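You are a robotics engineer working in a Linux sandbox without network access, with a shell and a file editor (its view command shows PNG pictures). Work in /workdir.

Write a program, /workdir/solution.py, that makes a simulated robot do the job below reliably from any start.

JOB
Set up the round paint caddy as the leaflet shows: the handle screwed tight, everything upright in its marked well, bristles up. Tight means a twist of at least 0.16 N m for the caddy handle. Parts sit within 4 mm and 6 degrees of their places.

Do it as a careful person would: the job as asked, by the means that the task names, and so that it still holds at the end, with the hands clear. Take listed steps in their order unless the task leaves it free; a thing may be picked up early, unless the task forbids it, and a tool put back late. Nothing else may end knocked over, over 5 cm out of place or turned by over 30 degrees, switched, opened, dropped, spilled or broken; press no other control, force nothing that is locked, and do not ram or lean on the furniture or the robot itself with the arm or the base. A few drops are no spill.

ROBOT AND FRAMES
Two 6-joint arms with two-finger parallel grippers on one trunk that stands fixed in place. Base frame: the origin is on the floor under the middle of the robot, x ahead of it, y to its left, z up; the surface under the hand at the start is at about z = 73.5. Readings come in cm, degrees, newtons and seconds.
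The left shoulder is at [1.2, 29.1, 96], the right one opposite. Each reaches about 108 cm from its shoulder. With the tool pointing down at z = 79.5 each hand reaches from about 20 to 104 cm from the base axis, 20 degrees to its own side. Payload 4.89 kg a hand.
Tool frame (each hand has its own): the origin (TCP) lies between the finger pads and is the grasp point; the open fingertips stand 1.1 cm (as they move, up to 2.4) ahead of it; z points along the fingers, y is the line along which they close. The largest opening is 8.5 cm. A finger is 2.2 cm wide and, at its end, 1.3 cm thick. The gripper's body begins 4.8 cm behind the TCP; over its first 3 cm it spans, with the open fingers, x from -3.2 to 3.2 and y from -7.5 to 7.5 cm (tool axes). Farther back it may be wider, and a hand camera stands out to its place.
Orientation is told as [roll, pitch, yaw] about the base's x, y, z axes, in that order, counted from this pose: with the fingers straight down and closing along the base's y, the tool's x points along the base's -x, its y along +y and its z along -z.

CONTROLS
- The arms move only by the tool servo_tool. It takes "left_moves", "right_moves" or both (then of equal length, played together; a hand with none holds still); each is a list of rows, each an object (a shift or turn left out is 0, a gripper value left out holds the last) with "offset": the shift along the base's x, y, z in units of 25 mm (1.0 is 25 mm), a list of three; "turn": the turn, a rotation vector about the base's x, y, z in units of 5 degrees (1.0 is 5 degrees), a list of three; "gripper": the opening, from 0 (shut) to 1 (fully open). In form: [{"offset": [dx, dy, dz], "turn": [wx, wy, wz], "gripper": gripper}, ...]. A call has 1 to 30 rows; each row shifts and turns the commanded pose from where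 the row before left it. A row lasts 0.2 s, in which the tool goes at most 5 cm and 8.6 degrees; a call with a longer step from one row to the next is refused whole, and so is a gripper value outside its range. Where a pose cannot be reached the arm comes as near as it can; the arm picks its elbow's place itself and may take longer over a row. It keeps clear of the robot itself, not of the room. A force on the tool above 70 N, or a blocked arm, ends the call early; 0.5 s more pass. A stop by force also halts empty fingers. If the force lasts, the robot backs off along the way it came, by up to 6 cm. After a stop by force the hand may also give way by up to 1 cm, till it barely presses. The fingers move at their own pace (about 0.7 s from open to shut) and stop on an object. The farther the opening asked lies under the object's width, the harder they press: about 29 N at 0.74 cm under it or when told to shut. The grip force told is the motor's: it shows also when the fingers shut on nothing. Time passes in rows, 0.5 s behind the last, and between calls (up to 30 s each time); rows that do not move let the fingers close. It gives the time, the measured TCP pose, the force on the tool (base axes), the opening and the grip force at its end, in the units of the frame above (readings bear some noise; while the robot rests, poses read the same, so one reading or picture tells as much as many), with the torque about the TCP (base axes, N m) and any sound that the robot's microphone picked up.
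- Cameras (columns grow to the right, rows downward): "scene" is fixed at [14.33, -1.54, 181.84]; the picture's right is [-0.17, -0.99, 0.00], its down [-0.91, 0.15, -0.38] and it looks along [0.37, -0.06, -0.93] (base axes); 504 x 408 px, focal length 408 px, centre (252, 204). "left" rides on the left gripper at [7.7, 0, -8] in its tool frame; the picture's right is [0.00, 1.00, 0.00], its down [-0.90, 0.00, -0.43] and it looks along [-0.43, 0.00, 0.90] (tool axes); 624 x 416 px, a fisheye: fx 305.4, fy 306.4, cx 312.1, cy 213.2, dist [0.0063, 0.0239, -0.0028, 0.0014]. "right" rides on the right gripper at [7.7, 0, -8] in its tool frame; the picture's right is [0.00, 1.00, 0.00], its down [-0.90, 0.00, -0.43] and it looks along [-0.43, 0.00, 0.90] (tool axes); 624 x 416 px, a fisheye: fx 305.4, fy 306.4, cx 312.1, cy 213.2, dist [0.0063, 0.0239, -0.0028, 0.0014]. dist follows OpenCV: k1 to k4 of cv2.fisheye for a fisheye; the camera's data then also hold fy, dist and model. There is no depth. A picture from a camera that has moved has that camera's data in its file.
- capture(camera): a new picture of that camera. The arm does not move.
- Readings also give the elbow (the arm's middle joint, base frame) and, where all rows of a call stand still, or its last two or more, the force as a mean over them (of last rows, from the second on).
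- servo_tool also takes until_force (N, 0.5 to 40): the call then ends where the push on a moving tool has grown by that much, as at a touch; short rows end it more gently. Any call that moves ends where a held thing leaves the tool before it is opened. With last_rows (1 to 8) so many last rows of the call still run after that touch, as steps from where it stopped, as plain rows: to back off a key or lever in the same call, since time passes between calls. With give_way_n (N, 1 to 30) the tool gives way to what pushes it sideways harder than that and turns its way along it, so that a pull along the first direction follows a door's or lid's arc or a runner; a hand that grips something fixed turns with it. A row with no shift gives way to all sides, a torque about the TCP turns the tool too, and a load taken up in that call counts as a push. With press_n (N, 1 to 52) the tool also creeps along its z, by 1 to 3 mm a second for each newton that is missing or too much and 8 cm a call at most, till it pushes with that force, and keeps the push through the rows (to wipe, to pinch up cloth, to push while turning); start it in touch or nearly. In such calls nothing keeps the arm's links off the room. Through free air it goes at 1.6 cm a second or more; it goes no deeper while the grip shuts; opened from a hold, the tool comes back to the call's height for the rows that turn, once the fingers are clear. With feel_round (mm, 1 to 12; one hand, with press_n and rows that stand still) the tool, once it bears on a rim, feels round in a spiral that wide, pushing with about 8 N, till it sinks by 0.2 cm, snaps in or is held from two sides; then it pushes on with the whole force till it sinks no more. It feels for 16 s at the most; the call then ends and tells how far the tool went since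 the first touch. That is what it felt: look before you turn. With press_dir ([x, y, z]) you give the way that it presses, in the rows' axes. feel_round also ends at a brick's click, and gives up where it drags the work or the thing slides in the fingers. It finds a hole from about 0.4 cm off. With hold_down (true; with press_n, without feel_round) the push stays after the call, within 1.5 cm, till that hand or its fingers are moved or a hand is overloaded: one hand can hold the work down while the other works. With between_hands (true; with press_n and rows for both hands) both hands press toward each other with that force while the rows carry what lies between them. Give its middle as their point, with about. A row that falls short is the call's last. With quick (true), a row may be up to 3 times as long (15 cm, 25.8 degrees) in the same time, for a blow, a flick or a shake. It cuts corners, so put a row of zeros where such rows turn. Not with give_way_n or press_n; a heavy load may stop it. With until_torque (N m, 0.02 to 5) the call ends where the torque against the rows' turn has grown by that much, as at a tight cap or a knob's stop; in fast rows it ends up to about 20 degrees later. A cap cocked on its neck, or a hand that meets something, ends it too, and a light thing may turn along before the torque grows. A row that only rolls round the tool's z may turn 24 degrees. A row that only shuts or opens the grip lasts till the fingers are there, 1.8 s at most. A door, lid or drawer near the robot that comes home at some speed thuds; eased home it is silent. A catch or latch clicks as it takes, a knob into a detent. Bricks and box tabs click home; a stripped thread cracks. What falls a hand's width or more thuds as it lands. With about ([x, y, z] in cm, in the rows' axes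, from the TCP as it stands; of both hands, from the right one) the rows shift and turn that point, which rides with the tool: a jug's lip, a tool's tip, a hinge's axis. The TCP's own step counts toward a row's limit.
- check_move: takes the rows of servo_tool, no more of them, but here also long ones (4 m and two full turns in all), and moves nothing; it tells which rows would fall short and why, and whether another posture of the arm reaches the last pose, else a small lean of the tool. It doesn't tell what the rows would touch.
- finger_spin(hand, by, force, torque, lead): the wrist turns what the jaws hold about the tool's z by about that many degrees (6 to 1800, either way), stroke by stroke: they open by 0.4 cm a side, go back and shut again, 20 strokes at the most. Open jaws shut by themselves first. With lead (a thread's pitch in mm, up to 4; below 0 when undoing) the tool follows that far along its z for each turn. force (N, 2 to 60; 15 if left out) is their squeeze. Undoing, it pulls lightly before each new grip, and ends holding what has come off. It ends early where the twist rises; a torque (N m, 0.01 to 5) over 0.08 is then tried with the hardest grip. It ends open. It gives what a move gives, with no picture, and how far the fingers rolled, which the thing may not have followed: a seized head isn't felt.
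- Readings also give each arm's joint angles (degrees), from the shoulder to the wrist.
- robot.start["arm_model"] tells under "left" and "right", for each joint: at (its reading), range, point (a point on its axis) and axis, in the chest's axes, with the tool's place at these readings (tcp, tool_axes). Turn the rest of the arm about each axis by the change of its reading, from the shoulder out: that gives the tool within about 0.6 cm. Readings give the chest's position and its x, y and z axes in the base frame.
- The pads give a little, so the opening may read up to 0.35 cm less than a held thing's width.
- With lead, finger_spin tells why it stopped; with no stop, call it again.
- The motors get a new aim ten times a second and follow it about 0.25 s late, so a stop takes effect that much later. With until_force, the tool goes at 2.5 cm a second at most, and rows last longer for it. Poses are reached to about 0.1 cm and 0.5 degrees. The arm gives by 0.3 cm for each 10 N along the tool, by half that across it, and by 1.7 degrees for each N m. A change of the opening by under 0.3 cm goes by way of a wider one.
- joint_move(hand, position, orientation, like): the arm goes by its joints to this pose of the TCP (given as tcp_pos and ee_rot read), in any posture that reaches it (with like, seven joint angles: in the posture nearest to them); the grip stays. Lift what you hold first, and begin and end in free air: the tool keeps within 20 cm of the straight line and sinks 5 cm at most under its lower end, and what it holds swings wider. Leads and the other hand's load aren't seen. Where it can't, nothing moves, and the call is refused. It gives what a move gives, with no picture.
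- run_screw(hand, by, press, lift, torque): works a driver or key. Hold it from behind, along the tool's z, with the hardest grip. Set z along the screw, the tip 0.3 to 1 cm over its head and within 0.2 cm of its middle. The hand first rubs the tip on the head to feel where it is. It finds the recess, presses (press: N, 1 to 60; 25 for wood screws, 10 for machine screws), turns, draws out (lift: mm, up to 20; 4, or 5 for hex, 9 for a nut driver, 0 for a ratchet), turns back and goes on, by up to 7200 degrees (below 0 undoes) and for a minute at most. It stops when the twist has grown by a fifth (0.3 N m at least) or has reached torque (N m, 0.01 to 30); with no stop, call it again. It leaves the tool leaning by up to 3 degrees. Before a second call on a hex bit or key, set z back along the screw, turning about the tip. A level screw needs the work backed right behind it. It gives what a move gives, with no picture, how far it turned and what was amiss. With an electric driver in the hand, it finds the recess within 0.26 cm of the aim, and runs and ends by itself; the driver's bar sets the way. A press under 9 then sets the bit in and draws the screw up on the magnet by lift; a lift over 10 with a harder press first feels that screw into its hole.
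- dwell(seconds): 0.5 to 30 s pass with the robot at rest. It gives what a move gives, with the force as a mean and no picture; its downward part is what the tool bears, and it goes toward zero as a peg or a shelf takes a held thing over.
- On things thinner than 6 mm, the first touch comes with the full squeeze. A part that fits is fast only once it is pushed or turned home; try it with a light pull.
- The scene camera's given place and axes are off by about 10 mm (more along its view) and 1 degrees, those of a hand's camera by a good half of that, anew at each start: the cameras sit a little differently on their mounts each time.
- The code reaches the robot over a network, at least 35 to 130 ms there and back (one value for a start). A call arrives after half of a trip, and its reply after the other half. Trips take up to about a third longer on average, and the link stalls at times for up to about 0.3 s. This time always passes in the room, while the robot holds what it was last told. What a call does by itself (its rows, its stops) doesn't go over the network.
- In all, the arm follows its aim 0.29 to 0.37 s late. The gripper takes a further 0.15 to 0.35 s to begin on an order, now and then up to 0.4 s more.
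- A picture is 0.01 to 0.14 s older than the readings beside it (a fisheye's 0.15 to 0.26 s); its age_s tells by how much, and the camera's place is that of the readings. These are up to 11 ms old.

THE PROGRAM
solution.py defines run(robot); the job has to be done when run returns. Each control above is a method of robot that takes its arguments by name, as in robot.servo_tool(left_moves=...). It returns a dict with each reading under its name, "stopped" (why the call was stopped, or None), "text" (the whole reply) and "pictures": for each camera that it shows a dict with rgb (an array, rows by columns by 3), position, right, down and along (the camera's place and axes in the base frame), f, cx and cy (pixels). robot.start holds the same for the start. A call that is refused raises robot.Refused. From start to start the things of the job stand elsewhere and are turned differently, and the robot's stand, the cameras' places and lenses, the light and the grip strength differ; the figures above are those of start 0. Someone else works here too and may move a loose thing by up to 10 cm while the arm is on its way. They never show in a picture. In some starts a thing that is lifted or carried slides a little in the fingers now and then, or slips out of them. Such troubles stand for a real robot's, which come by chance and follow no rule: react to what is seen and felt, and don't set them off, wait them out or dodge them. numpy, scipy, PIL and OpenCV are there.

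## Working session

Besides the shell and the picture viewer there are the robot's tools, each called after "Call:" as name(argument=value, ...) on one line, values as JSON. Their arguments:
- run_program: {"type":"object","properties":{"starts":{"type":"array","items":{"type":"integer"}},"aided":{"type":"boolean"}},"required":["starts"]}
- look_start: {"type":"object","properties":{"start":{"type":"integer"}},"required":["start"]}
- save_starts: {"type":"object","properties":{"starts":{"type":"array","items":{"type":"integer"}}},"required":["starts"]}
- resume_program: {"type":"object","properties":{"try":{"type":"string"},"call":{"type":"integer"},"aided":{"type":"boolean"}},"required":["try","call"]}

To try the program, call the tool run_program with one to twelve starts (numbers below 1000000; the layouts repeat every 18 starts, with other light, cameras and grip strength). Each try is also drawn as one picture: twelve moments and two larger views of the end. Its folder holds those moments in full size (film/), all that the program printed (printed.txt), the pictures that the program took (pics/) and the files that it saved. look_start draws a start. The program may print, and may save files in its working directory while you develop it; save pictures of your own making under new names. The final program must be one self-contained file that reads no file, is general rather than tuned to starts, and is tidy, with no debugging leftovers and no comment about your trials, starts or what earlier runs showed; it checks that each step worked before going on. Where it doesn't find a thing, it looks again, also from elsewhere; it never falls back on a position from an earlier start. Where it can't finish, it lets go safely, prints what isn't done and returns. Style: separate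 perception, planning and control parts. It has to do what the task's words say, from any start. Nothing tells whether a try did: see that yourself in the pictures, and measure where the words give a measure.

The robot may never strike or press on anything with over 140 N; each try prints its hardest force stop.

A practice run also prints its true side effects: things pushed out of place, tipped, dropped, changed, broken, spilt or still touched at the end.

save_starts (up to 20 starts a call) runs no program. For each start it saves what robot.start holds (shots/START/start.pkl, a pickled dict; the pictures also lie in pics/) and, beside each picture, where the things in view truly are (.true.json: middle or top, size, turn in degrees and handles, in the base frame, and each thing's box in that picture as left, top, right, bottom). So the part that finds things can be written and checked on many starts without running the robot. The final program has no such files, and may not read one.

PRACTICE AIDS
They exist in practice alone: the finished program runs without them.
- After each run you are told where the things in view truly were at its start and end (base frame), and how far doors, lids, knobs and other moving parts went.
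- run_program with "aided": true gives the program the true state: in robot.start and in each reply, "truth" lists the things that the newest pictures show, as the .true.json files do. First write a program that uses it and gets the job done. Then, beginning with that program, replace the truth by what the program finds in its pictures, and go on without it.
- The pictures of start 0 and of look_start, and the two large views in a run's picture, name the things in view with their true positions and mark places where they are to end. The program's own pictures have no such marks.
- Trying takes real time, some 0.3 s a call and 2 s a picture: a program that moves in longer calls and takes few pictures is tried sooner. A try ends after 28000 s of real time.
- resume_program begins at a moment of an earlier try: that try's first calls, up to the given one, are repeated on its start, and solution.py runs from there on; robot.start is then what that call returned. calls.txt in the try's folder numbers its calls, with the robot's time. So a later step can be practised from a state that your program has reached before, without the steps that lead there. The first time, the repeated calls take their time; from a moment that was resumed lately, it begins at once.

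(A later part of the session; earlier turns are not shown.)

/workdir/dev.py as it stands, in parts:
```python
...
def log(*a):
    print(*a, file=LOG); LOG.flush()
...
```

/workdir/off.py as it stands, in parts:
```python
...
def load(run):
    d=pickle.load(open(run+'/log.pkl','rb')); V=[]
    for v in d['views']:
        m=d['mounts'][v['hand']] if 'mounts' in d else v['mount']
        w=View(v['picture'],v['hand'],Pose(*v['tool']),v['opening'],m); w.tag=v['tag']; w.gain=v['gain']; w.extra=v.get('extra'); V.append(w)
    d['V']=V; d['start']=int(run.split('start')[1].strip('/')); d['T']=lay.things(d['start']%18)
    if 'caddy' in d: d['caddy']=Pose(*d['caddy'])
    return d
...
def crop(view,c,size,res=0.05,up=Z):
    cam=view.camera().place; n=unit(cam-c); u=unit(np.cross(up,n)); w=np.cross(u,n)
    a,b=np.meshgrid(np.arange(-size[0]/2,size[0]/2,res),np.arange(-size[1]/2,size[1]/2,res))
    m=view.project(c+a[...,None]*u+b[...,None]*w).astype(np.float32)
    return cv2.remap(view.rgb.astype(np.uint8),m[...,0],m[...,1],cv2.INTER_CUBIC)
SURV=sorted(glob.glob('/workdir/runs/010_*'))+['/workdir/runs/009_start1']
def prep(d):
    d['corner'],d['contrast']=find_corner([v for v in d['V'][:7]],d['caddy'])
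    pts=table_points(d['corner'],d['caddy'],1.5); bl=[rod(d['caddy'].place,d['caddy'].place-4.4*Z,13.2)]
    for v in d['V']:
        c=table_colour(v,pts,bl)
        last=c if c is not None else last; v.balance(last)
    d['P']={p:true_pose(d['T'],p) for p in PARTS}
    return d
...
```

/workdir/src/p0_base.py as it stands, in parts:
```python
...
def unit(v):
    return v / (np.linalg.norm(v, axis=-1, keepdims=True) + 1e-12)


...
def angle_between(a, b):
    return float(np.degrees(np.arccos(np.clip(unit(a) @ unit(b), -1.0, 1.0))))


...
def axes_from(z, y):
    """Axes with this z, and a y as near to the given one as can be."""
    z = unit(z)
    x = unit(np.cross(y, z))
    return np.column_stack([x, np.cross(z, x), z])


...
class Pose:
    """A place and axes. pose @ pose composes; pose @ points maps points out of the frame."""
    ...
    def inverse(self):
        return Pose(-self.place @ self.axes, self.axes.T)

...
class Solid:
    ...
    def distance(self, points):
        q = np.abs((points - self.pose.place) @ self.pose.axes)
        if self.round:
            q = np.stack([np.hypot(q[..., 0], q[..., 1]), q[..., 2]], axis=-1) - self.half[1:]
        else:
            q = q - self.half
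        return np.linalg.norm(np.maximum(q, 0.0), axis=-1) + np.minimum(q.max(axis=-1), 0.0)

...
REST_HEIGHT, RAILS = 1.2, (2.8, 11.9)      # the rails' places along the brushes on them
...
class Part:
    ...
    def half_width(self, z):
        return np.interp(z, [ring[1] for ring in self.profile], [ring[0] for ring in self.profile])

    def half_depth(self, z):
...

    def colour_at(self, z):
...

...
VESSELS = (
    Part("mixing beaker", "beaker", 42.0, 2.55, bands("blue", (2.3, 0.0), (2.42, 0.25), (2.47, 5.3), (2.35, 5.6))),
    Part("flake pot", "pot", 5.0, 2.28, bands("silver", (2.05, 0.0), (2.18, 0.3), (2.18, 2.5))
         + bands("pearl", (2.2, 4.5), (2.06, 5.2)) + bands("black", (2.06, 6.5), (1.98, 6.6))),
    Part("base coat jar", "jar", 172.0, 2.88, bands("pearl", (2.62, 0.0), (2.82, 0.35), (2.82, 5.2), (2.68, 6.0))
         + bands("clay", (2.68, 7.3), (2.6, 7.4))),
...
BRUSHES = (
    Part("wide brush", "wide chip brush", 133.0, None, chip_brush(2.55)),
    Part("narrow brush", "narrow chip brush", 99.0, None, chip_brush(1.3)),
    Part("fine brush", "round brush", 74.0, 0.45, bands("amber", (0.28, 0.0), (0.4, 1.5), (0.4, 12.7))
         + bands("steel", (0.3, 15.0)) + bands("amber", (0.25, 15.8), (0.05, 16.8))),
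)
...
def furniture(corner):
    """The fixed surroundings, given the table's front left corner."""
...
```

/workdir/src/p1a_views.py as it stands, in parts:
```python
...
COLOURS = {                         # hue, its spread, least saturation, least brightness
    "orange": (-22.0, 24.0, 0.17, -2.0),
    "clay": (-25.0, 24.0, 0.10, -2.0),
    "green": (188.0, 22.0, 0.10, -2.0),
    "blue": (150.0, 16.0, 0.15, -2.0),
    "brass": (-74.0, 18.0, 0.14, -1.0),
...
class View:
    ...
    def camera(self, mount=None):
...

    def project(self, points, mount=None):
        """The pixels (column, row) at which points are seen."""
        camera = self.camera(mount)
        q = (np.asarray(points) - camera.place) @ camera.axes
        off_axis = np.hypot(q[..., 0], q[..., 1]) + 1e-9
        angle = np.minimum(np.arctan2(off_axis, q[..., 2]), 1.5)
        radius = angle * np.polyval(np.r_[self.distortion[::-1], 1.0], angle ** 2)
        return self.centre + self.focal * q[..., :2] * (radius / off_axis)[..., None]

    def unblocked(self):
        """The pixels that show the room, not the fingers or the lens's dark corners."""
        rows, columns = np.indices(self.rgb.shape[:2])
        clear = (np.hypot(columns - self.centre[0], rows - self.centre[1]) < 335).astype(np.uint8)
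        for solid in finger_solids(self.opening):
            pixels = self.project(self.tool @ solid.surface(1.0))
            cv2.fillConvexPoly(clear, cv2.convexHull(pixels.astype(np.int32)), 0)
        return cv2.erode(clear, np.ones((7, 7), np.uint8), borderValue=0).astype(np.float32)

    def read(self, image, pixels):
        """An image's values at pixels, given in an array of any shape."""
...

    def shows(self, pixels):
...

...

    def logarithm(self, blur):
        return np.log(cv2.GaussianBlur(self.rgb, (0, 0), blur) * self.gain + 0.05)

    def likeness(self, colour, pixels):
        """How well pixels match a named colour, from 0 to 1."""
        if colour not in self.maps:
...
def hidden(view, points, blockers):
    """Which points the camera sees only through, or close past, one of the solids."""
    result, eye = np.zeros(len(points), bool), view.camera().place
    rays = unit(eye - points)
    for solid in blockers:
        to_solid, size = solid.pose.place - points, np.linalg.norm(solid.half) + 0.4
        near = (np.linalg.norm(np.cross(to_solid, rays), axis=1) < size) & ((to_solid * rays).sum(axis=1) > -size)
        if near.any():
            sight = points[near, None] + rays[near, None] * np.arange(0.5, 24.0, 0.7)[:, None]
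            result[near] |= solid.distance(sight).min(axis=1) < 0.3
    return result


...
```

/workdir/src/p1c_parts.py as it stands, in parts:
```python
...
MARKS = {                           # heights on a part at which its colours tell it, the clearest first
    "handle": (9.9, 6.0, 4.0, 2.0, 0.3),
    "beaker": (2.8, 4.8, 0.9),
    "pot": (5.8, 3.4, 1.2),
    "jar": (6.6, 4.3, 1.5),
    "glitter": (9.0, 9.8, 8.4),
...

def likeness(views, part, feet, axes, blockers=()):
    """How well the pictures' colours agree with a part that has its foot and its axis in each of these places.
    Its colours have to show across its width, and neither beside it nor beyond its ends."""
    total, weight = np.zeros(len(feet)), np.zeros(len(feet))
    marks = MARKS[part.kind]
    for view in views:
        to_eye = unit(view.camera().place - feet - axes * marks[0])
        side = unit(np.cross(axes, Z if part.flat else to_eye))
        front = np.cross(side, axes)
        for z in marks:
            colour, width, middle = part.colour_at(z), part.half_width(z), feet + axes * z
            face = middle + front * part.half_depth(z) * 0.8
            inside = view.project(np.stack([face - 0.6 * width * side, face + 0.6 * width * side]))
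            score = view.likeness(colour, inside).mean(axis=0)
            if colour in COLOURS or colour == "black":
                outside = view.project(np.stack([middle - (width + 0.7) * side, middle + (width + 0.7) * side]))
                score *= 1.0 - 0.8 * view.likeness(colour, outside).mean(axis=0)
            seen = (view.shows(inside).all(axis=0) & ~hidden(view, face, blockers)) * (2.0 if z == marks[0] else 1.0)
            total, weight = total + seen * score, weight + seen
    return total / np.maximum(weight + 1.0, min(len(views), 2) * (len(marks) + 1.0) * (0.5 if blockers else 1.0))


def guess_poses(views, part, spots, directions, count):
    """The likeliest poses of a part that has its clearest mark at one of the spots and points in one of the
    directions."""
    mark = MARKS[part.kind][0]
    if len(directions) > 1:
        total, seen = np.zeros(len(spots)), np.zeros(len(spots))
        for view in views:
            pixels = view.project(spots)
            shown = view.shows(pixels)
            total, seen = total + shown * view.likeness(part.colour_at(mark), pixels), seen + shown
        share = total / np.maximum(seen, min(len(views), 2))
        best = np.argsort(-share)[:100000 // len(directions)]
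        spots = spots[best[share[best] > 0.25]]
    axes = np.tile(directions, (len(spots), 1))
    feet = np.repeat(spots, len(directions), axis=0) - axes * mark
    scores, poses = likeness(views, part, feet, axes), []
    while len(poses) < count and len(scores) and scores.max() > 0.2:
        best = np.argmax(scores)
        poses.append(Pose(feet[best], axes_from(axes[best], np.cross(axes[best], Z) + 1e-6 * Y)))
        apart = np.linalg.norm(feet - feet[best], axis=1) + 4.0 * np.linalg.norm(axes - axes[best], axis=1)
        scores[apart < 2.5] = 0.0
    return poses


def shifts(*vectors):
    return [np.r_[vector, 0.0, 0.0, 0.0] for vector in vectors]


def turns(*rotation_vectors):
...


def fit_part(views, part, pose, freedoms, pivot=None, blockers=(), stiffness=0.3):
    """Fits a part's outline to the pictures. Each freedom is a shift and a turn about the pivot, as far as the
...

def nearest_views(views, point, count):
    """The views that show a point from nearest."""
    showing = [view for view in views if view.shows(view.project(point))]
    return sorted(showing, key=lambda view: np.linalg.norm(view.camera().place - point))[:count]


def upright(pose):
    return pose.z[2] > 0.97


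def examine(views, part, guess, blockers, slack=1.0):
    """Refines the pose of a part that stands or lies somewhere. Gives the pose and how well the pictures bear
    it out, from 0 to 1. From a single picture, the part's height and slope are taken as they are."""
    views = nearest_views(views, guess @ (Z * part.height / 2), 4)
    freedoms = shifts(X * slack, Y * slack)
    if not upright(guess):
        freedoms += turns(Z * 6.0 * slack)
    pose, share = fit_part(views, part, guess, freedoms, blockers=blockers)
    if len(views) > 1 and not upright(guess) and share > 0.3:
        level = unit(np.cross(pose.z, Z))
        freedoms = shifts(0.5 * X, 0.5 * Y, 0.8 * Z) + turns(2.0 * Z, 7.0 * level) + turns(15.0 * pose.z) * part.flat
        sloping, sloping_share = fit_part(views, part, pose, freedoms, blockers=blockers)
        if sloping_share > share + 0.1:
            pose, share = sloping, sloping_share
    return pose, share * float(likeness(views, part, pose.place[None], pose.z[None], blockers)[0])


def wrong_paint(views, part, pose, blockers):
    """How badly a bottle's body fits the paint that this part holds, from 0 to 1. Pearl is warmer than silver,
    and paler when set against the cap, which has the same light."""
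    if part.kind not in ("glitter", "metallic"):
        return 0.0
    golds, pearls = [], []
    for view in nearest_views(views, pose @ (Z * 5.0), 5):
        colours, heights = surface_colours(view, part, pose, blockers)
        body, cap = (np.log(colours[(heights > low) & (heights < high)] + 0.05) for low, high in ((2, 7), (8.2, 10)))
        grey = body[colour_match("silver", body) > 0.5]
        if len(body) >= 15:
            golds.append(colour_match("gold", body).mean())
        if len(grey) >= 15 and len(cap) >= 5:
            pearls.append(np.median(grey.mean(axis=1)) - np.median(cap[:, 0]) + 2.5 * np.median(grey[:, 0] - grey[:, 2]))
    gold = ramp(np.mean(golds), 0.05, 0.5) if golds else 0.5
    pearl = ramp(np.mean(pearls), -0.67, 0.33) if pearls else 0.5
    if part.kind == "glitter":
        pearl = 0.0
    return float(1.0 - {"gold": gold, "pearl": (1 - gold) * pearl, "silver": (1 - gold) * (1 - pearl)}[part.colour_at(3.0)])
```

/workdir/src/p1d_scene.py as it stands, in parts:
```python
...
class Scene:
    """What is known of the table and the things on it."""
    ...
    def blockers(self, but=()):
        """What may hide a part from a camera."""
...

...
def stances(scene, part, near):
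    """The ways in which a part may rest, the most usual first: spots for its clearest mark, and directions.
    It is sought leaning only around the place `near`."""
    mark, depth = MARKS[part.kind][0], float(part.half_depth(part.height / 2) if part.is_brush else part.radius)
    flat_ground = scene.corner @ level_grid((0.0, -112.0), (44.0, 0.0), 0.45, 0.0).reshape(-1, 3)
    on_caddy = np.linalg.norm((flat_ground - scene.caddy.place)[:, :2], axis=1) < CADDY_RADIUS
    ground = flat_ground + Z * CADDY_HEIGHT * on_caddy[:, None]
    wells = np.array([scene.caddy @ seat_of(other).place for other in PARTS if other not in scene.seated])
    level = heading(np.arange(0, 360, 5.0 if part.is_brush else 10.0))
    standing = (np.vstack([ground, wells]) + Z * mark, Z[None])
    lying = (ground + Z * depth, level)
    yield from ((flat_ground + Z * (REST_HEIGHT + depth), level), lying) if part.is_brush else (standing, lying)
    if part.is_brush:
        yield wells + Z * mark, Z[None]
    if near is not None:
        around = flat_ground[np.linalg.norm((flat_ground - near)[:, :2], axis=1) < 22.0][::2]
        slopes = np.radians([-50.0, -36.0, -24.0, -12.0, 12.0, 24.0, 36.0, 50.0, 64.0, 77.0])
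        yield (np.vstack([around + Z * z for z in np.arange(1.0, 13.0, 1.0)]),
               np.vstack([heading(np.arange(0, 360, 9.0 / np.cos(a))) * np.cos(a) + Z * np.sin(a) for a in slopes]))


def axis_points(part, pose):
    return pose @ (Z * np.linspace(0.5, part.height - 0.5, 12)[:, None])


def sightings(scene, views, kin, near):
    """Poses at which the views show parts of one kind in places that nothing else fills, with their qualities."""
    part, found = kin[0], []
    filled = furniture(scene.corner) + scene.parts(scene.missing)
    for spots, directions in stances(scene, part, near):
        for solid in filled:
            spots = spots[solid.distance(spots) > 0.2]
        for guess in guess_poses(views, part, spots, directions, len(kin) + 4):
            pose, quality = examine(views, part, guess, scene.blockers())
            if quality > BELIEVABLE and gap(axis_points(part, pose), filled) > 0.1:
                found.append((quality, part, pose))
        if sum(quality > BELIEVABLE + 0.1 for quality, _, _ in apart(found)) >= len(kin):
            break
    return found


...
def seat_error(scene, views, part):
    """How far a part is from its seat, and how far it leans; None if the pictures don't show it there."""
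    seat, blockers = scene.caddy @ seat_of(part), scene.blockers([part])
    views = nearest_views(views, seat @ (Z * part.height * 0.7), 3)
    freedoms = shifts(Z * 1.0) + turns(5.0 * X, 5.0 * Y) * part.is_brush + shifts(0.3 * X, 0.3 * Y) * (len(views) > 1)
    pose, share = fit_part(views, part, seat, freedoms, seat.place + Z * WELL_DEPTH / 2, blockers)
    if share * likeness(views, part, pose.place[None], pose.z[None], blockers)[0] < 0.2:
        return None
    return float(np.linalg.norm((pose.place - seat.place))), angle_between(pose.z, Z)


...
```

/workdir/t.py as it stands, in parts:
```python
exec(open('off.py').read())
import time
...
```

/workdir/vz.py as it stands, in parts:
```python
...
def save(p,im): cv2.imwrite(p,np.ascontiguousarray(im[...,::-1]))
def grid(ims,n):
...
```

```bash
cd /workdir && python3 - <<'E'
import re
p='src/p1c_parts.py'; s=open(p).read()
old=s[s.index("def likeness(views"):s.index("def shifts(")]
new='''def likeness(views, part, feet, axes, blockers=()):
    """How well the pictures' colours agree with a part that has its foot and its axis in each of these places.
    Its colours have to show across its width, and not beside it."""
    total, weight = np.zeros(len(feet)), np.zeros(len(feet))
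    marks = MARKS[part.kind]
    for view in views:
        shown = view.shows(view.project(np.stack([feet + axes * z for z in (min(marks), max(marks))]))).any(axis=0)
        foot, axis = feet[shown], axes[shown]
        side = unit(np.cross(axis, Z if part.flat else view.camera().place - foot))
        front = np.cross(side, axis)
        for z in marks:
            colour, width, middle = part.colour_at(z), part.half_width(z), foot + axis * z
            face = middle + front * part.half_depth(z) * 0.8
            inside = view.project(np.stack([face - 0.6 * width * side, face + 0.6 * width * side]))
            score = view.likeness(colour, inside).mean(axis=0)
            if colour in COLOURS or colour == "black":
                outside = view.project(np.stack([middle - (width + 0.7) * side, middle + (width + 0.7) * side]))
                score *= 1.0 - 0.8 * view.likeness(colour, outside).mean(axis=0)
            seen = (view.shows(inside).all(axis=0) & ~hidden(view, face, blockers)) * (2.0 if z == marks[0] else 1.0)
            total[shown] += seen * score
            weight[shown] += seen
    return total / np.maximum(weight + 1.0, min(len(views), 2) * (len(marks) + 1.0) * (0.5 if blockers else 1.0))


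def guess_poses(views, part, spots, directions, count):
    """The likeliest poses of a part that has its clearest mark at one of the spots and points in one of the
    directions."""
    mark = MARKS[part.kind][0]
    total, seen = np.zeros(len(spots)), np.zeros(len(spots))
    for view in views:
        pixels = view.project(spots)
        shown = view.shows(pixels)
        total, seen = total + shown * view.likeness(part.colour_at(mark), pixels), seen + shown
    share = total / np.maximum(seen, min(len(views), 2))
    best = np.argsort(-share)[:80000 // len(directions)]
    spots = spots[best[share[best] > 0.25]]
    axes = np.tile(directions, (len(spots), 1))
    feet = np.repeat(spots, len(directions), axis=0) - axes * mark
    scores, poses = likeness(views, part, feet, axes), []
    while len(poses) < count and len(scores) and scores.max() > 0.2:
        best = np.argmax(scores)
        poses.append(Pose(feet[best], axes_from(axes[best], np.cross(axes[best], Z) + 1e-6 * Y)))
        apart = np.linalg.norm(feet - feet[best], axis=1) + 4.0 * np.linalg.norm(axes - axes[best], axis=1)
        scores[apart < 2.5] = 0.0
    return poses


'''
s=s.replace(old,new)
old=s[s.index("def nearest_views"):s.index("def upright")]
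new='''def axis_points(part, pose):
    return pose @ (Z * np.linspace(0.5, part.height - 0.5, 12)[:, None])


def best_views(views, part, pose, count):
    """The views that show a part best: whole, from near and from above."""
    def worth(view):
        sight = view.camera().place - points[6]
        return view.shows(view.project(points)).mean() ** 3 * (0.3 + unit(sight)[2]) / np.linalg.norm(sight)

    points = axis_points(part, pose)
    return sorted((view for view in views if worth(view) > 0.0), key=worth, reverse=True)[:count]


'''
s=s.replace(old,new)
s=s.replace("nearest_views(views, guess @ (Z * part.height / 2), 4)","best_views(views, part, guess, 4)")
s=s.replace("nearest_views(views, pose @ (Z * 5.0), 5)","best_views(views, part, pose, 5)")
open(p,'w').write(s)
p='src/p1d_scene.py'; s=open(p).read()
s=s.replace('''def axis_points(part, pose):
    return pose @ (Z * np.linspace(0.5, part.height - 0.5, 12)[:, None])


''','')
s=s.replace("nearest_views(views, seat @ (Z * part.height * 0.7), 3)","best_views(views, part, seat, 3)")
s=s.replace("for spots, directions in stances(scene, part, near):","for rank, (spots, directions) in enumerate(stances(scene, part, near)):")
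s=s.replace("found.append((quality, part, pose))","found.append((quality * (0.85 if rank else 1.0), part, pose))")
s=s.replace("len(kin) + 4)","len(kin) + 3)")
open(p,'w').write(s)
p='src/p1a_views.py'; s=open(p).read()
old=s[s.index("        camera = self.camera(mount)\n        q ="):s.index("    def unblocked")]
new='''        camera = self.camera(mount)
        q = (np.asarray(points) - camera.place) @ camera.axes
        off_axis = np.sqrt(q[..., 0] ** 2 + q[..., 1] ** 2) + 1e-9
        angle = np.minimum(np.arctan2(off_axis, q[..., 2]), 1.5)
        radius = angle * np.polyval(np.r_[self.distortion[::-1], 1.0], angle * angle)
        return self.centre + self.focal * q[..., :2] * (radius / off_axis)[..., None]

'''
s=s.replace(old,new)
s=s.replace('''    def logarithm(self, blur):
        return np.log(cv2.GaussianBlur(self.rgb, (0, 0), blur) * self.gain + 0.05)
''','''    def logarithm(self, blur):
        if ("logarithm", blur) not in self.maps:
            self.maps["logarithm", blur] = np.log(cv2.GaussianBlur(self.rgb, (0, 0), blur) * self.gain + 0.05)
        return self.maps["logarithm", blur]
''')
s=s.replace('''    result, eye = np.zeros(len(points), bool), view.camera().place
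''','''    result, eye = np.zeros(len(points), bool), view.camera().place
    if not blockers:
        return result
''')
open(p,'w').write(s)
E
time python3 t.py
```

```text
108 34 39s 0.08 0.24 0.13 0.05 0.06 0.09 0.05 0.08 0.10 0.16 0.24 1.46 | 0.00 0.00 0.37 0.00 0.24 | 75.10,-0.01 74.87,0.01 73.90,0.00
110 29 32s 0.07 0.06 MISS 0.07 0.10 0.12 0.13 0.05 0.11 0.09 0.11 0.22 | 0.00 0.00 0.27 0.00 0.32 | 75.12,0.00 75.12,0.00 75.10,0.00
112 32 35s 0.12 0.12 0.09 0.06 0.03 0.06 0.14 0.09 0.08 0.28 0.09 0.26 | 0.00 0.00 0.23 0.00 0.25 | 74.95,0.01 75.12,0.00 75.10,0.00
114 26 29s 0.10 0.15 MISS 0.11 0.06 0.08 0.10 0.05 0.16 0.23 0.17 0.19 | 0.00 0.00 0.30 0.00 0.26 | 74.92,0.01 75.12,0.00 75.10,0.00
115 21 24s 0.11 0.14 0.04 0.14 0.07 0.08 0.11 0.10 0.02 0.16 0.48 0.16 | 0.00 0.00 0.26 0.00 0.24 | 75.01,-0.00 74.81,0.01 75.10,0.00
117 23 26s 0.10 0.17 MISS 0.11 0.06 0.09 0.06 0.07 0.10 0.25 0.09 0.15 | 0.00 0.00 0.40 0.00 0.36 | 74.92,0.01 75.12,0.00 75.10,0.00
118 22 25s 0.11 0.10 0.06 0.11 0.12 0.06 0.05 0.03 0.10 0.27 0.06 0.25 | 0.00 0.00 0.28 0.00 0.39 | 74.88,0.01 75.12,0.00 75.10,0.00
119 23 27s 0.10 0.08 MISS 0.06 0.02 0.02 0.08 0.07 0.03 0.16 0.12 0.18 | 0.00 0.00 0.41 0.00 0.28 | 74.96,0.01 75.12,0.00 75.10,0.00
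120 22 25s 0.06 0.09 0.07 0.01 0.04 0.01 0.02 0.11 0.07 0.19 0.15 0.13 | 0.00 0.00 0.41 0.00 0.33 | 74.96,0.01 75.12,0.00 75.10,0.00
121 23 27s 0.04 0.08 0.05 0.08 0.04 0.07 0.10 0.07 0.05 0.06 0.19 0.14 | 0.00 0.00 0.20 0.00 0.34 | 75.04,0.00 74.93,0.01 75.10,0.00
123 21 24s 0.12 0.05 0.10 0.09 0.13 0.13 0.15 0.07 0.11 0.15 0.14 0.36 | 0.00 0.00 0.32 0.00 0.49 | 75.03,-0.00 75.12,0.00 75.33,-0.01
124 23 27s 0.04 0.04 0.03 0.05 0.01 0.03 0.03 0.04 0.09 0.06 0.14 0.12 | 0.00 0.00 0.34 0.00 0.31 | 75.12,0.00 74.97,0.01 75.10,0.00
1 22 24s 0.14 0.15 MISS 0.03 0.13 0.07 0.04 0.06 0.11 0.22 0.05 0.18 | 0.00 0.00 0.28 0.00 0.26 | 74.92,0.01 75.12,0.00 75.10,0.00
real	3m13.135s
user	5m53.610s
sys	0m15.421s
```

```bash
cd /workdir && cat > t3.py <<'E'
exec(open('off.py').read())
cv2.setNumThreads(1)
ims=[]
for r,p in ((SURV[1],VESSELS[1]),(SURV[3],VESSELS[1]),(SURV[0],BRUSHES[2])):
    d=prep(load(r)); V=d['V'][:13]
    sc=Scene(d['corner'],d['caddy'])
    P=d['P'][p]
    print(r,p.name,'true',examine(V,p,P,sc.blockers())[1],[V.index(v) for v in best_views(V,p,P,4)], likeness(V,p,P.place[None],P.z[None]))
    print([round(float(v.likeness(p.colour_at(MARKS[p.kind][0]),v.project(P@(Z*MARKS[p.kind][0])))),2) if v.shows(v.project(P.place)) else None for v in V])
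    for q,_,pose in sightings(sc,V,[p],None): print('  ',q,pose.place-P.place,pose.z)
    for v in best_views(V,p,P,5): ims.append(crop(v,P@(Z*p.height/2),(18,12),0.06))
vz.save(vz.grid(ims,5),'v/a.png') if False else cv2.imwrite('v/a.png',np.vstack([np.hstack(ims[i:i+5]) for i in range(0,len(ims),5)])[...,::-1])
E
python3 t3.py; cat vz.py
```

```text
/workdir/runs/010_start110 flake pot true 0.6291125304831516 [8, 3, 4, 7] [0.92]
[0.0, 0.0, 0.0, 0.0, 0.0, 0.0, 0.0, 0.0, 0.0, 0.0, 0.49, 0.0, 0.09]
/workdir/runs/010_start114 flake pot true 0.5835596137458909 [4, 7, 1, 0] [0.84]
[0.0, 0.0, 0.04, None, 0.0, 0.0, 0.0, 0.0, None, 0.08, 0.98, 0.01, 0.0]
/workdir/runs/010_start108 fine brush true 0.7726320954978351 [10, 11, 8, 0] [0.9]
[1.0, None, 0.82, 1.0, 1.0, 0.93, 0.89, None, 1.0, 1.0, 1.0, 1.0, 0.0]
   0.4084523872842005 [  2.17 -12.43   0.  ] [-0.18  0.98  0.  ]
   0.333470320424103 [  1.98 -10.8    0.  ] [-0.19  0.98  0.  ]
   0.4335822329064761 [ 0.67 -0.11 -1.2 ] [ 0.18 -0.98  0.  ]
   0.3867669837089715 [  3.2  -13.37  -1.2 ] [-0.18  0.98  0.  ]
   0.3117334780960854 [  2.92 -11.36  -1.2 ] [-0.19  0.98  0.  ]
import pickle,numpy as np,cv2,json,sys
def load(path):
    d=json.load(open(path.replace('.png','.json')))
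    d={k:(np.array(v) if isinstance(v,list) else v) for k,v in d.items()}
    d['rgb']=cv2.imread(path)[...,::-1].copy(); return d
def project(c,P):
    P=np.asarray(P,float); D=P-c['position']
    x=D@c['right'];y=D@c['down'];z=D@c['along']
    if c.get('model')=='fisheye':
        r=np.hypot(x,y)+1e-9; t=np.arctan2(r,z); k=c['dist']; t2=t*t
        td=t*(1+t2*(k[0]+t2*(k[1]+t2*(k[2]+t2*k[3]))))
        return np.stack([c['cx']+c['f']*td*x/r,c['cy']+c['fy']*td*y/r],-1)
    return np.stack([c['cx']+c['f']*x/z,c['cy']+c['f']*y/z],-1)
def rect(c,o,u,v,w,h,res):
    a,b=np.meshgrid(np.arange(-w/2,w/2,res),np.arange(-h/2,h/2,res))
    P=np.array(o)+a[...,None]*np.array(u)+b[...,None]*np.array(v)
    m=project(c,P).astype(np.float32)
    return cv2.remap(c['rgb'],m[...,0],m[...,1],cv2.INTER_CUBIC)
def save(p,im): cv2.imwrite(p,np.ascontiguousarray(im[...,::-1]))
def grid(ims,n):
    h=max(i.shape[0] for i in ims);w=max(i.shape[1] for i in ims)
    ims=[np.pad(i,((0,h-i.shape[0]),(0,w-i.shape[1]),(0,0))) for i in ims]
    while len(ims)%n: ims.append(np.zeros_like(ims[0]))
    return np.vstack([np.hstack(ims[i:i+n]) for i in range(0,len(ims),n)])
if __name__=='__main__':
    out=sys.argv[1];n=int(sys.argv[2]);s=float(sys.argv[3])
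    ims=[]
    for f in sys.argv[4:]:
        im=cv2.imread(f)[...,::-1]
        if 'left' in f or 'right' in f: im=im[::-1,::-1]
        im=cv2.resize(np.ascontiguousarray(im),None,fx=s,fy=s,interpolation=cv2.INTER_CUBIC if s>1 else cv2.INTER_AREA)
        cv2.putText(im,f.split('/')[-1][:-4],(4,16),0,0.5,(255,255,0),1)
        ims.append(im)
    save(out,grid(ims,n))
```

View /workdir/v/a.png

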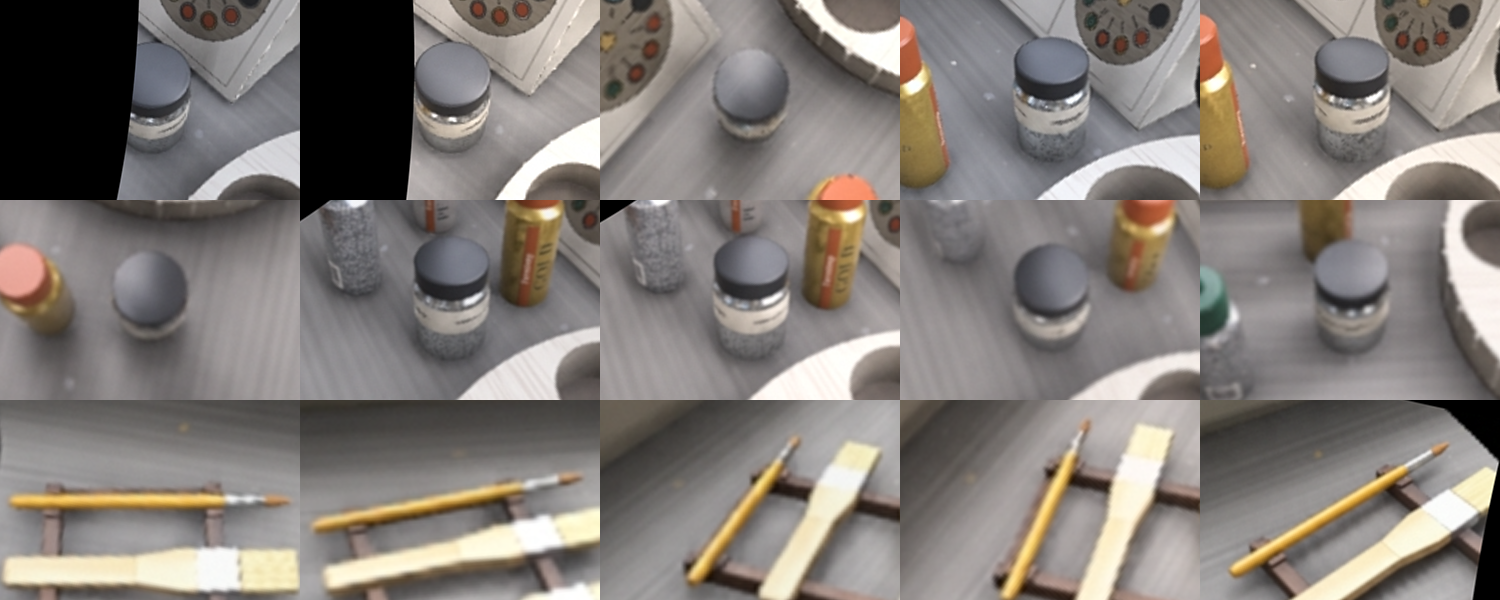

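```bash
cd /workdir && cat > t3.py <<'E'
exec(open('off.py').read())
from multiprocessing import Pool
def f(r):
    cv2.setNumThreads(1)
    d=prep(load(r)); V=d['V'][:13]; out=''
    sc=Scene(d['corner'],d['caddy'])
    for p in BRUSHES:
        spots,dirs=next(stances(sc,p,None)); mark=MARKS[p.kind][0]
        for solid in furniture(sc.corner): spots = spots[solid.distance(spots) > 0.2]
        total, seen = np.zeros(len(spots)), np.zeros(len(spots))
        for view in V:
            pixels = view.project(spots); shown = view.shows(pixels)
            total, seen = total + shown * view.likeness(p.colour_at(mark), pixels), seen + shown
        share = total / np.maximum(seen, 2)
        near=np.linalg.norm(spots-d['P'][p]@(Z*mark),axis=1)<0.6
        b=share[near].max(); out+=f" | n {(share>0.25).sum()} {(share>0.5).sum()} true {b:.2f} rank {(share>b).sum()}"
        if p is BRUSHES[2]:
            G=guess_poses(V,p,spots,dirs,6); out+=' '+' '.join(f"{np.linalg.norm(g.place-d['P'][p].place):.1f}:{likeness(V,p,g.place[None],g.z[None])[0]:.2f}" for g in G)
    return str(d['start'])+out
print('\n'.join(Pool(2).map(f,SURV)))
E
python3 t3.py
```

```text
108 | n 9530 4416 true 1.00 rank 0 | n 9530 4416 true 1.00 rank 0 | n 458 206 true 1.00 rank 31 12.5:0.95 0.8:0.94 9.7:0.79 3.2:0.68 1.7:0.68 16.2:0.67
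110 | n 9478 4546 true 1.00 rank 0 | n 9478 4546 true 0.94 rank 908 | n 594 270 true 1.00 rank 0 12.3:0.95 0.4:0.94 10.0:0.80 2.9:0.77 16.9:0.69 4.0:0.68
112 | n 9768 4635 true 1.00 rank 0 | n 9768 4635 true 1.00 rank 0 | n 611 257 true 1.00 rank 0 0.5:0.94 11.4:0.87 3.1:0.78 13.4:0.74 2.6:0.72 1.4:0.70
114 | n 8740 4751 true 0.98 rank 301 | n 8740 4751 true 0.99 rank 38 | n 570 255 true 1.00 rank 0 0.8:0.94 11.5:0.89 1.3:0.74 13.8:0.74 2.9:0.73 2.9:0.71
115 | n 9356 3896 true 0.91 rank 549 | n 9356 3896 true 0.92 rank 423 | n 564 260 true 1.00 rank 0 0.5:0.92 11.6:0.89 2.6:0.75 9.4:0.73 4.2:0.72 1.7:0.72
117 | n 9414 4008 true 1.00 rank 0 | n 9414 4008 true 1.00 rank 443 | n 614 264 true 1.00 rank 0 0.3:0.97 11.2:0.88 13.4:0.76 2.7:0.76 3.3:0.73 4.9:0.72
118 | n 7418 3718 true 0.99 rank 546 | n 7418 3718 true 1.00 rank 0 | n 615 257 true 1.00 rank 0 0.5:0.94 11.7:0.94 2.3:0.76 16.7:0.75 9.4:0.71 14.0:0.69
119 | n 9561 4496 true 1.00 rank 519 | n 9561 4496 true 0.98 rank 684 | n 575 217 true 1.00 rank 0 11.7:0.96 0.3:0.95 9.4:0.78 2.6:0.78 13.0:0.72 1.6:0.72
120 | n 8459 3735 true 1.00 rank 626 | n 8459 3735 true 1.00 rank 0 | n 582 232 true 1.00 rank 0 0.9:0.96 11.2:0.90 13.5:0.79 3.1:0.77 16.6:0.75 1.4:0.75
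121 | n 8892 4496 true 1.00 rank 0 | n 8892 4496 true 1.00 rank 0 | n 538 265 true 1.00 rank 0 10.9:0.89 0.6:0.88 13.2:0.79 2.8:0.74 7.8:0.70 16.3:0.69
123 | n 10259 4961 true 1.00 rank 0 | n 10259 4961 true 1.00 rank 0 | n 586 267 true 1.00 rank 0 0.3:0.97 11.8:0.86 2.8:0.77 1.9:0.72 16.4:0.70 4.0:0.68
124 | n 10342 4617 true 0.93 rank 708 | n 10342 4617 true 0.93 rank 634 | n 532 209 true 1.00 rank 0 12.6:0.88 0.6:0.82 2.7:0.78 9.9:0.72 15.8:0.67 7.6:0.65
1 | n 8781 4052 true 1.00 rank 0 | n 8781 4052 true 0.96 rank 774 | n 476 212 true 1.00 rank 0 11.4:0.91 0.8:0.91 2.9:0.77 13.7:0.75 1.2:0.72 16.4:0.71
```

```bash
cd /workdir && python3 - <<'E'
p='src/p1c_parts.py'; s=open(p).read()
s=s.replace('''    total, seen = np.zeros(len(spots)), np.zeros(len(spots))
    for view in views:
        pixels = view.project(spots)
        shown = view.shows(pixels)
        total, seen = total + shown * view.likeness(part.colour_at(mark), pixels), seen + shown
    share = total / np.maximum(seen, min(len(views), 2))
    best = np.argsort(-share)[:80000 // len(directions)]
    spots = spots[best[share[best] > 0.25]]
''','''    if len(directions) > 1:
        total, seen = np.zeros(len(spots)), np.zeros(len(spots))
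        for view in views:
            pixels = view.project(spots)
            shown = view.shows(pixels)
            total, seen = total + shown * view.likeness(part.colour_at(mark), pixels), seen + shown
        share = total / np.maximum(seen, min(len(views), 2))
        best = np.argsort(-share)[:100000 // len(directions)]
        spots = spots[best[share[best] > 0.25]]
''')
open(p,'w').write(s)
p='src/p1d_scene.py'; s=open(p).read()
s=s.replace('''    yield from ((flat_ground + Z * (REST_HEIGHT + depth), level), lying) if part.is_brush else (standing, lying)
''','''    on_rest = (flat_ground[~on_caddy] + Z * (REST_HEIGHT + depth), level)
    yield from (on_rest, lying) if part.is_brush else (standing, lying)
''')
open(p,'w').write(s)
E
cat > t3.py <<'E'
exec(open('off.py').read())
from multiprocessing import Pool
def f(r):
    cv2.setNumThreads(1)
    d=prep(load(r)); V=d['V'][:13]; out=''
    sc=Scene(d['corner'],d['caddy'])
    for p in BRUSHES:
        spots,dirs=next(stances(sc,p,None)); P=d['P'][p]
        for solid in furniture(sc.corner): spots = spots[solid.distance(spots) > 0.2]
        G=guess_poses(V,p,spots,dirs,4); g=min(G,key=lambda g:np.linalg.norm(g.place-P.place))
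        W=best_views(V,p,g,4)
        a,sa=fit_part(W,p,g,shifts(X,Y)+turns(6*Z),blockers=sc.blockers())
        t,st=fit_part(W,p,P,shifts(.1*X,.1*Y),blockers=sc.blockers())
        b,q=examine(V,p,g,sc.blockers())
        L=lambda x:(P.inverse()@x.place)
        out+=f"\n   {p.name[:4]} g{L(g)} {angle_between(g.z,P.z):.0f} flat{L(a)} {sa:.2f} true {st:.2f} ex{L(b)} {q:.2f}"
    return str(d['start'])+out
print('\n'.join(Pool(2).map(f,SURV)))
E
python3 t3.py
```

```text
108
   wide g[ 0.02  0.15 -0.21] 0 flat[0.02 0.15 0.04] 0.71 true 0.69 ex[0.02 0.15 0.04] 0.63
   narr g[ 0.02  0.07 -0.35] 0 flat[0.02 0.17 0.05] 0.68 true 0.68 ex[0.02 0.17 0.05] 0.63
   fine g[0.   0.16 0.76] 0 flat[0.   0.94 0.23] 0.55 true 0.73 ex[0.45 0.22 0.13] 0.59
110
   wide g[ 0.02 -0.29  0.4 ] 1 flat[ 0.02 -0.01  0.09] 0.72 true 0.72 ex[ 0.02 -0.01  0.09] 0.65
   narr g[ 0.02 -0.31 -0.25] 1 flat[0.02 0.04 0.1 ] 0.73 true 0.72 ex[0.02 0.04 0.1 ] 0.63
   fine g[ 0.   -0.19 -0.33] 1 flat[ 0.   -0.19  0.24] 0.79 true 0.76 ex[ 0.   -0.19  0.24] 0.76
112
   wide g[ 0.02  0.16 -0.22] 2 flat[ 0.02 -0.11  0.09] 0.73 true 0.74 ex[ 0.02 -0.11  0.09] 0.68
   narr g[ 0.02  0.01 -0.58] 2 flat[ 0.02 -0.09  0.01] 0.75 true 0.75 ex[ 0.02 -0.09  0.01] 0.67
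   fine g[ 0.   -0.37  0.29] 3 flat[ 0.   -0.2   0.16] 0.69 true 0.68 ex[ 0.   -0.2   0.16] 0.63
114
   wide g[ 0.02  0.3  -0.42] 3 flat[0.02 0.08 0.06] 0.73 true 0.73 ex[0.02 0.08 0.06] 0.60
   narr g[ 0.02  0.24 -0.27] 3 flat[ 0.02 -0.1   0.12] 0.60 true 0.63 ex[ 0.02 -0.1   0.12] 0.51
   fine g[ 0.   -0.42  0.67] 2 flat[ 0.   -0.24  0.2 ] 0.90 true 0.88 ex[ 0.   -0.24  0.2 ] 0.83
115
   wide g[ 0.02  0.1  -0.33] 3 flat[ 0.02 -0.06 -0.08] 0.72 true 0.71 ex[ 0.02 -0.06 -0.08] 0.63
   narr g[ 0.02  0.17 -0.73] 3 flat[ 0.02 -0.07 -0.13] 0.58 true 0.59 ex[-0.29 -0.33 -0.06] 0.58
   fine g[ 0.   -0.47 -0.14] 2 flat[ 0.   -0.14 -0.03] 0.87 true 0.88 ex[ 0.   -0.14 -0.03] 0.79
117
   wide g[ 0.02 -0.06 -0.16] 1 flat[ 0.02 -0.04 -0.01] 0.77 true 0.76 ex[ 0.02 -0.04 -0.01] 0.73
   narr g[ 0.02 -0.13  0.03] 1 flat[ 0.02 -0.09  0.03] 0.74 true 0.74 ex[ 0.02 -0.09  0.03] 0.67
   fine g[0.   0.06 0.34] 1 flat[ 0.   -0.19  0.07] 0.85 true 0.86 ex[ 0.   -0.19  0.07] 0.82
118
   wide g[ 0.02 -0.03 -0.33] 1 flat[0.02 0.04 0.04] 0.75 true 0.73 ex[0.02 0.04 0.04] 0.68
   narr g[ 0.02  0.02 -0.28] 1 flat[ 0.02 -0.03  0.06] 0.64 true 0.65 ex[ 0.02 -0.03  0.06] 0.62
   fine g[ 0.    0.24 -0.45] 1 flat[ 0.   -0.1   0.25] 0.87 true 0.86 ex[ 0.   -0.1   0.25] 0.83
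119
   wide g[ 0.02  0.13 -0.47] 2 flat[ 0.02  0.01 -0.08] 0.76 true 0.76 ex[ 0.02  0.01 -0.08] 0.61
   narr g[ 0.02  0.07 -0.62] 2 flat[ 0.02 -0.09 -0.08] 0.76 true 0.77 ex[ 0.02 -0.09 -0.08] 0.67
   fine g[ 0.    0.32 -0.09] 2 flat[ 0.   -0.27  0.06] 0.90 true 0.82 ex[ 0.   -0.27  0.06] 0.86
120
   wide g[ 0.02  0.42 -0.26] 3 flat[0.02 0.12 0.08] 0.74 true 0.74 ex[0.02 0.12 0.08] 0.68
   narr g[ 0.02 -0.37 -0.21] 2 flat[0.02 0.12 0.01] 0.75 true 0.74 ex[0.02 0.12 0.01] 0.67
   fine g[0.   0.41 0.85] 3 flat[ 0.   -0.06  0.17] 0.90 true 0.89 ex[ 0.   -0.06  0.17] 0.87
121
   wide g[ 0.02  0.36 -0.29] 3 flat[ 0.02  0.04 -0.02] 0.70 true 0.67 ex[ 0.02  0.04 -0.02] 0.64
   narr g[ 0.02  0.4  -0.44] 3 flat[ 0.02  0.06 -0.04] 0.68 true 0.64 ex[ 0.02  0.06 -0.04] 0.61
   fine g[0.   0.21 0.56] 3 flat[ 0.   -0.15  0.12] 0.77 true 0.76 ex[ 0.   -0.15  0.12] 0.67
123
   wide g[ 0.02  0.11 -0.65] 2 flat[0.02 0.02 0.1 ] 0.80 true 0.81 ex[0.02 0.02 0.1 ] 0.74
   narr g[0.02 0.23 0.71] 2 flat[0.02 0.01 0.11] 0.71 true 0.72 ex[0.02 0.01 0.11] 0.66
   fine g[0.   0.26 0.11] 2 flat[ 0.   -0.04  0.12] 0.78 true 0.87 ex[0.23 0.09 0.26] 0.84
124
   wide g[ 0.02 -0.05 -0.04] 2 flat[ 0.02  0.05 -0.04] 0.72 true 0.68 ex[ 0.02  0.05 -0.04] 0.55
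   narr g[ 0.02  0.05 -0.38] 2 flat[ 0.02  0.06 -0.06] 0.69 true 0.68 ex[ 0.02  0.06 -0.06] 0.57
   fine g[ 0.    0.29 -0.51] 2 flat[ 0.   -0.1   0.16] 0.74 true 0.68 ex[ 0.   -0.1   0.16] 0.55
1
   wide g[ 0.02  0.01 -0.17] 2 flat[0.02 0.02 0.03] 0.75 true 0.77 ex[0.02 0.02 0.03] 0.63
   narr g[ 0.02  0.07 -0.47] 2 flat[0.02 0.02 0.  ] 0.66 true 0.67 ex[0.02 0.02 0.  ] 0.63
   fine g[0.   0.49 0.6 ] 2 flat[ 0.   -0.16  0.11] 0.86 true 0.82 ex[ 0.   -0.16  0.11] 0.79
```

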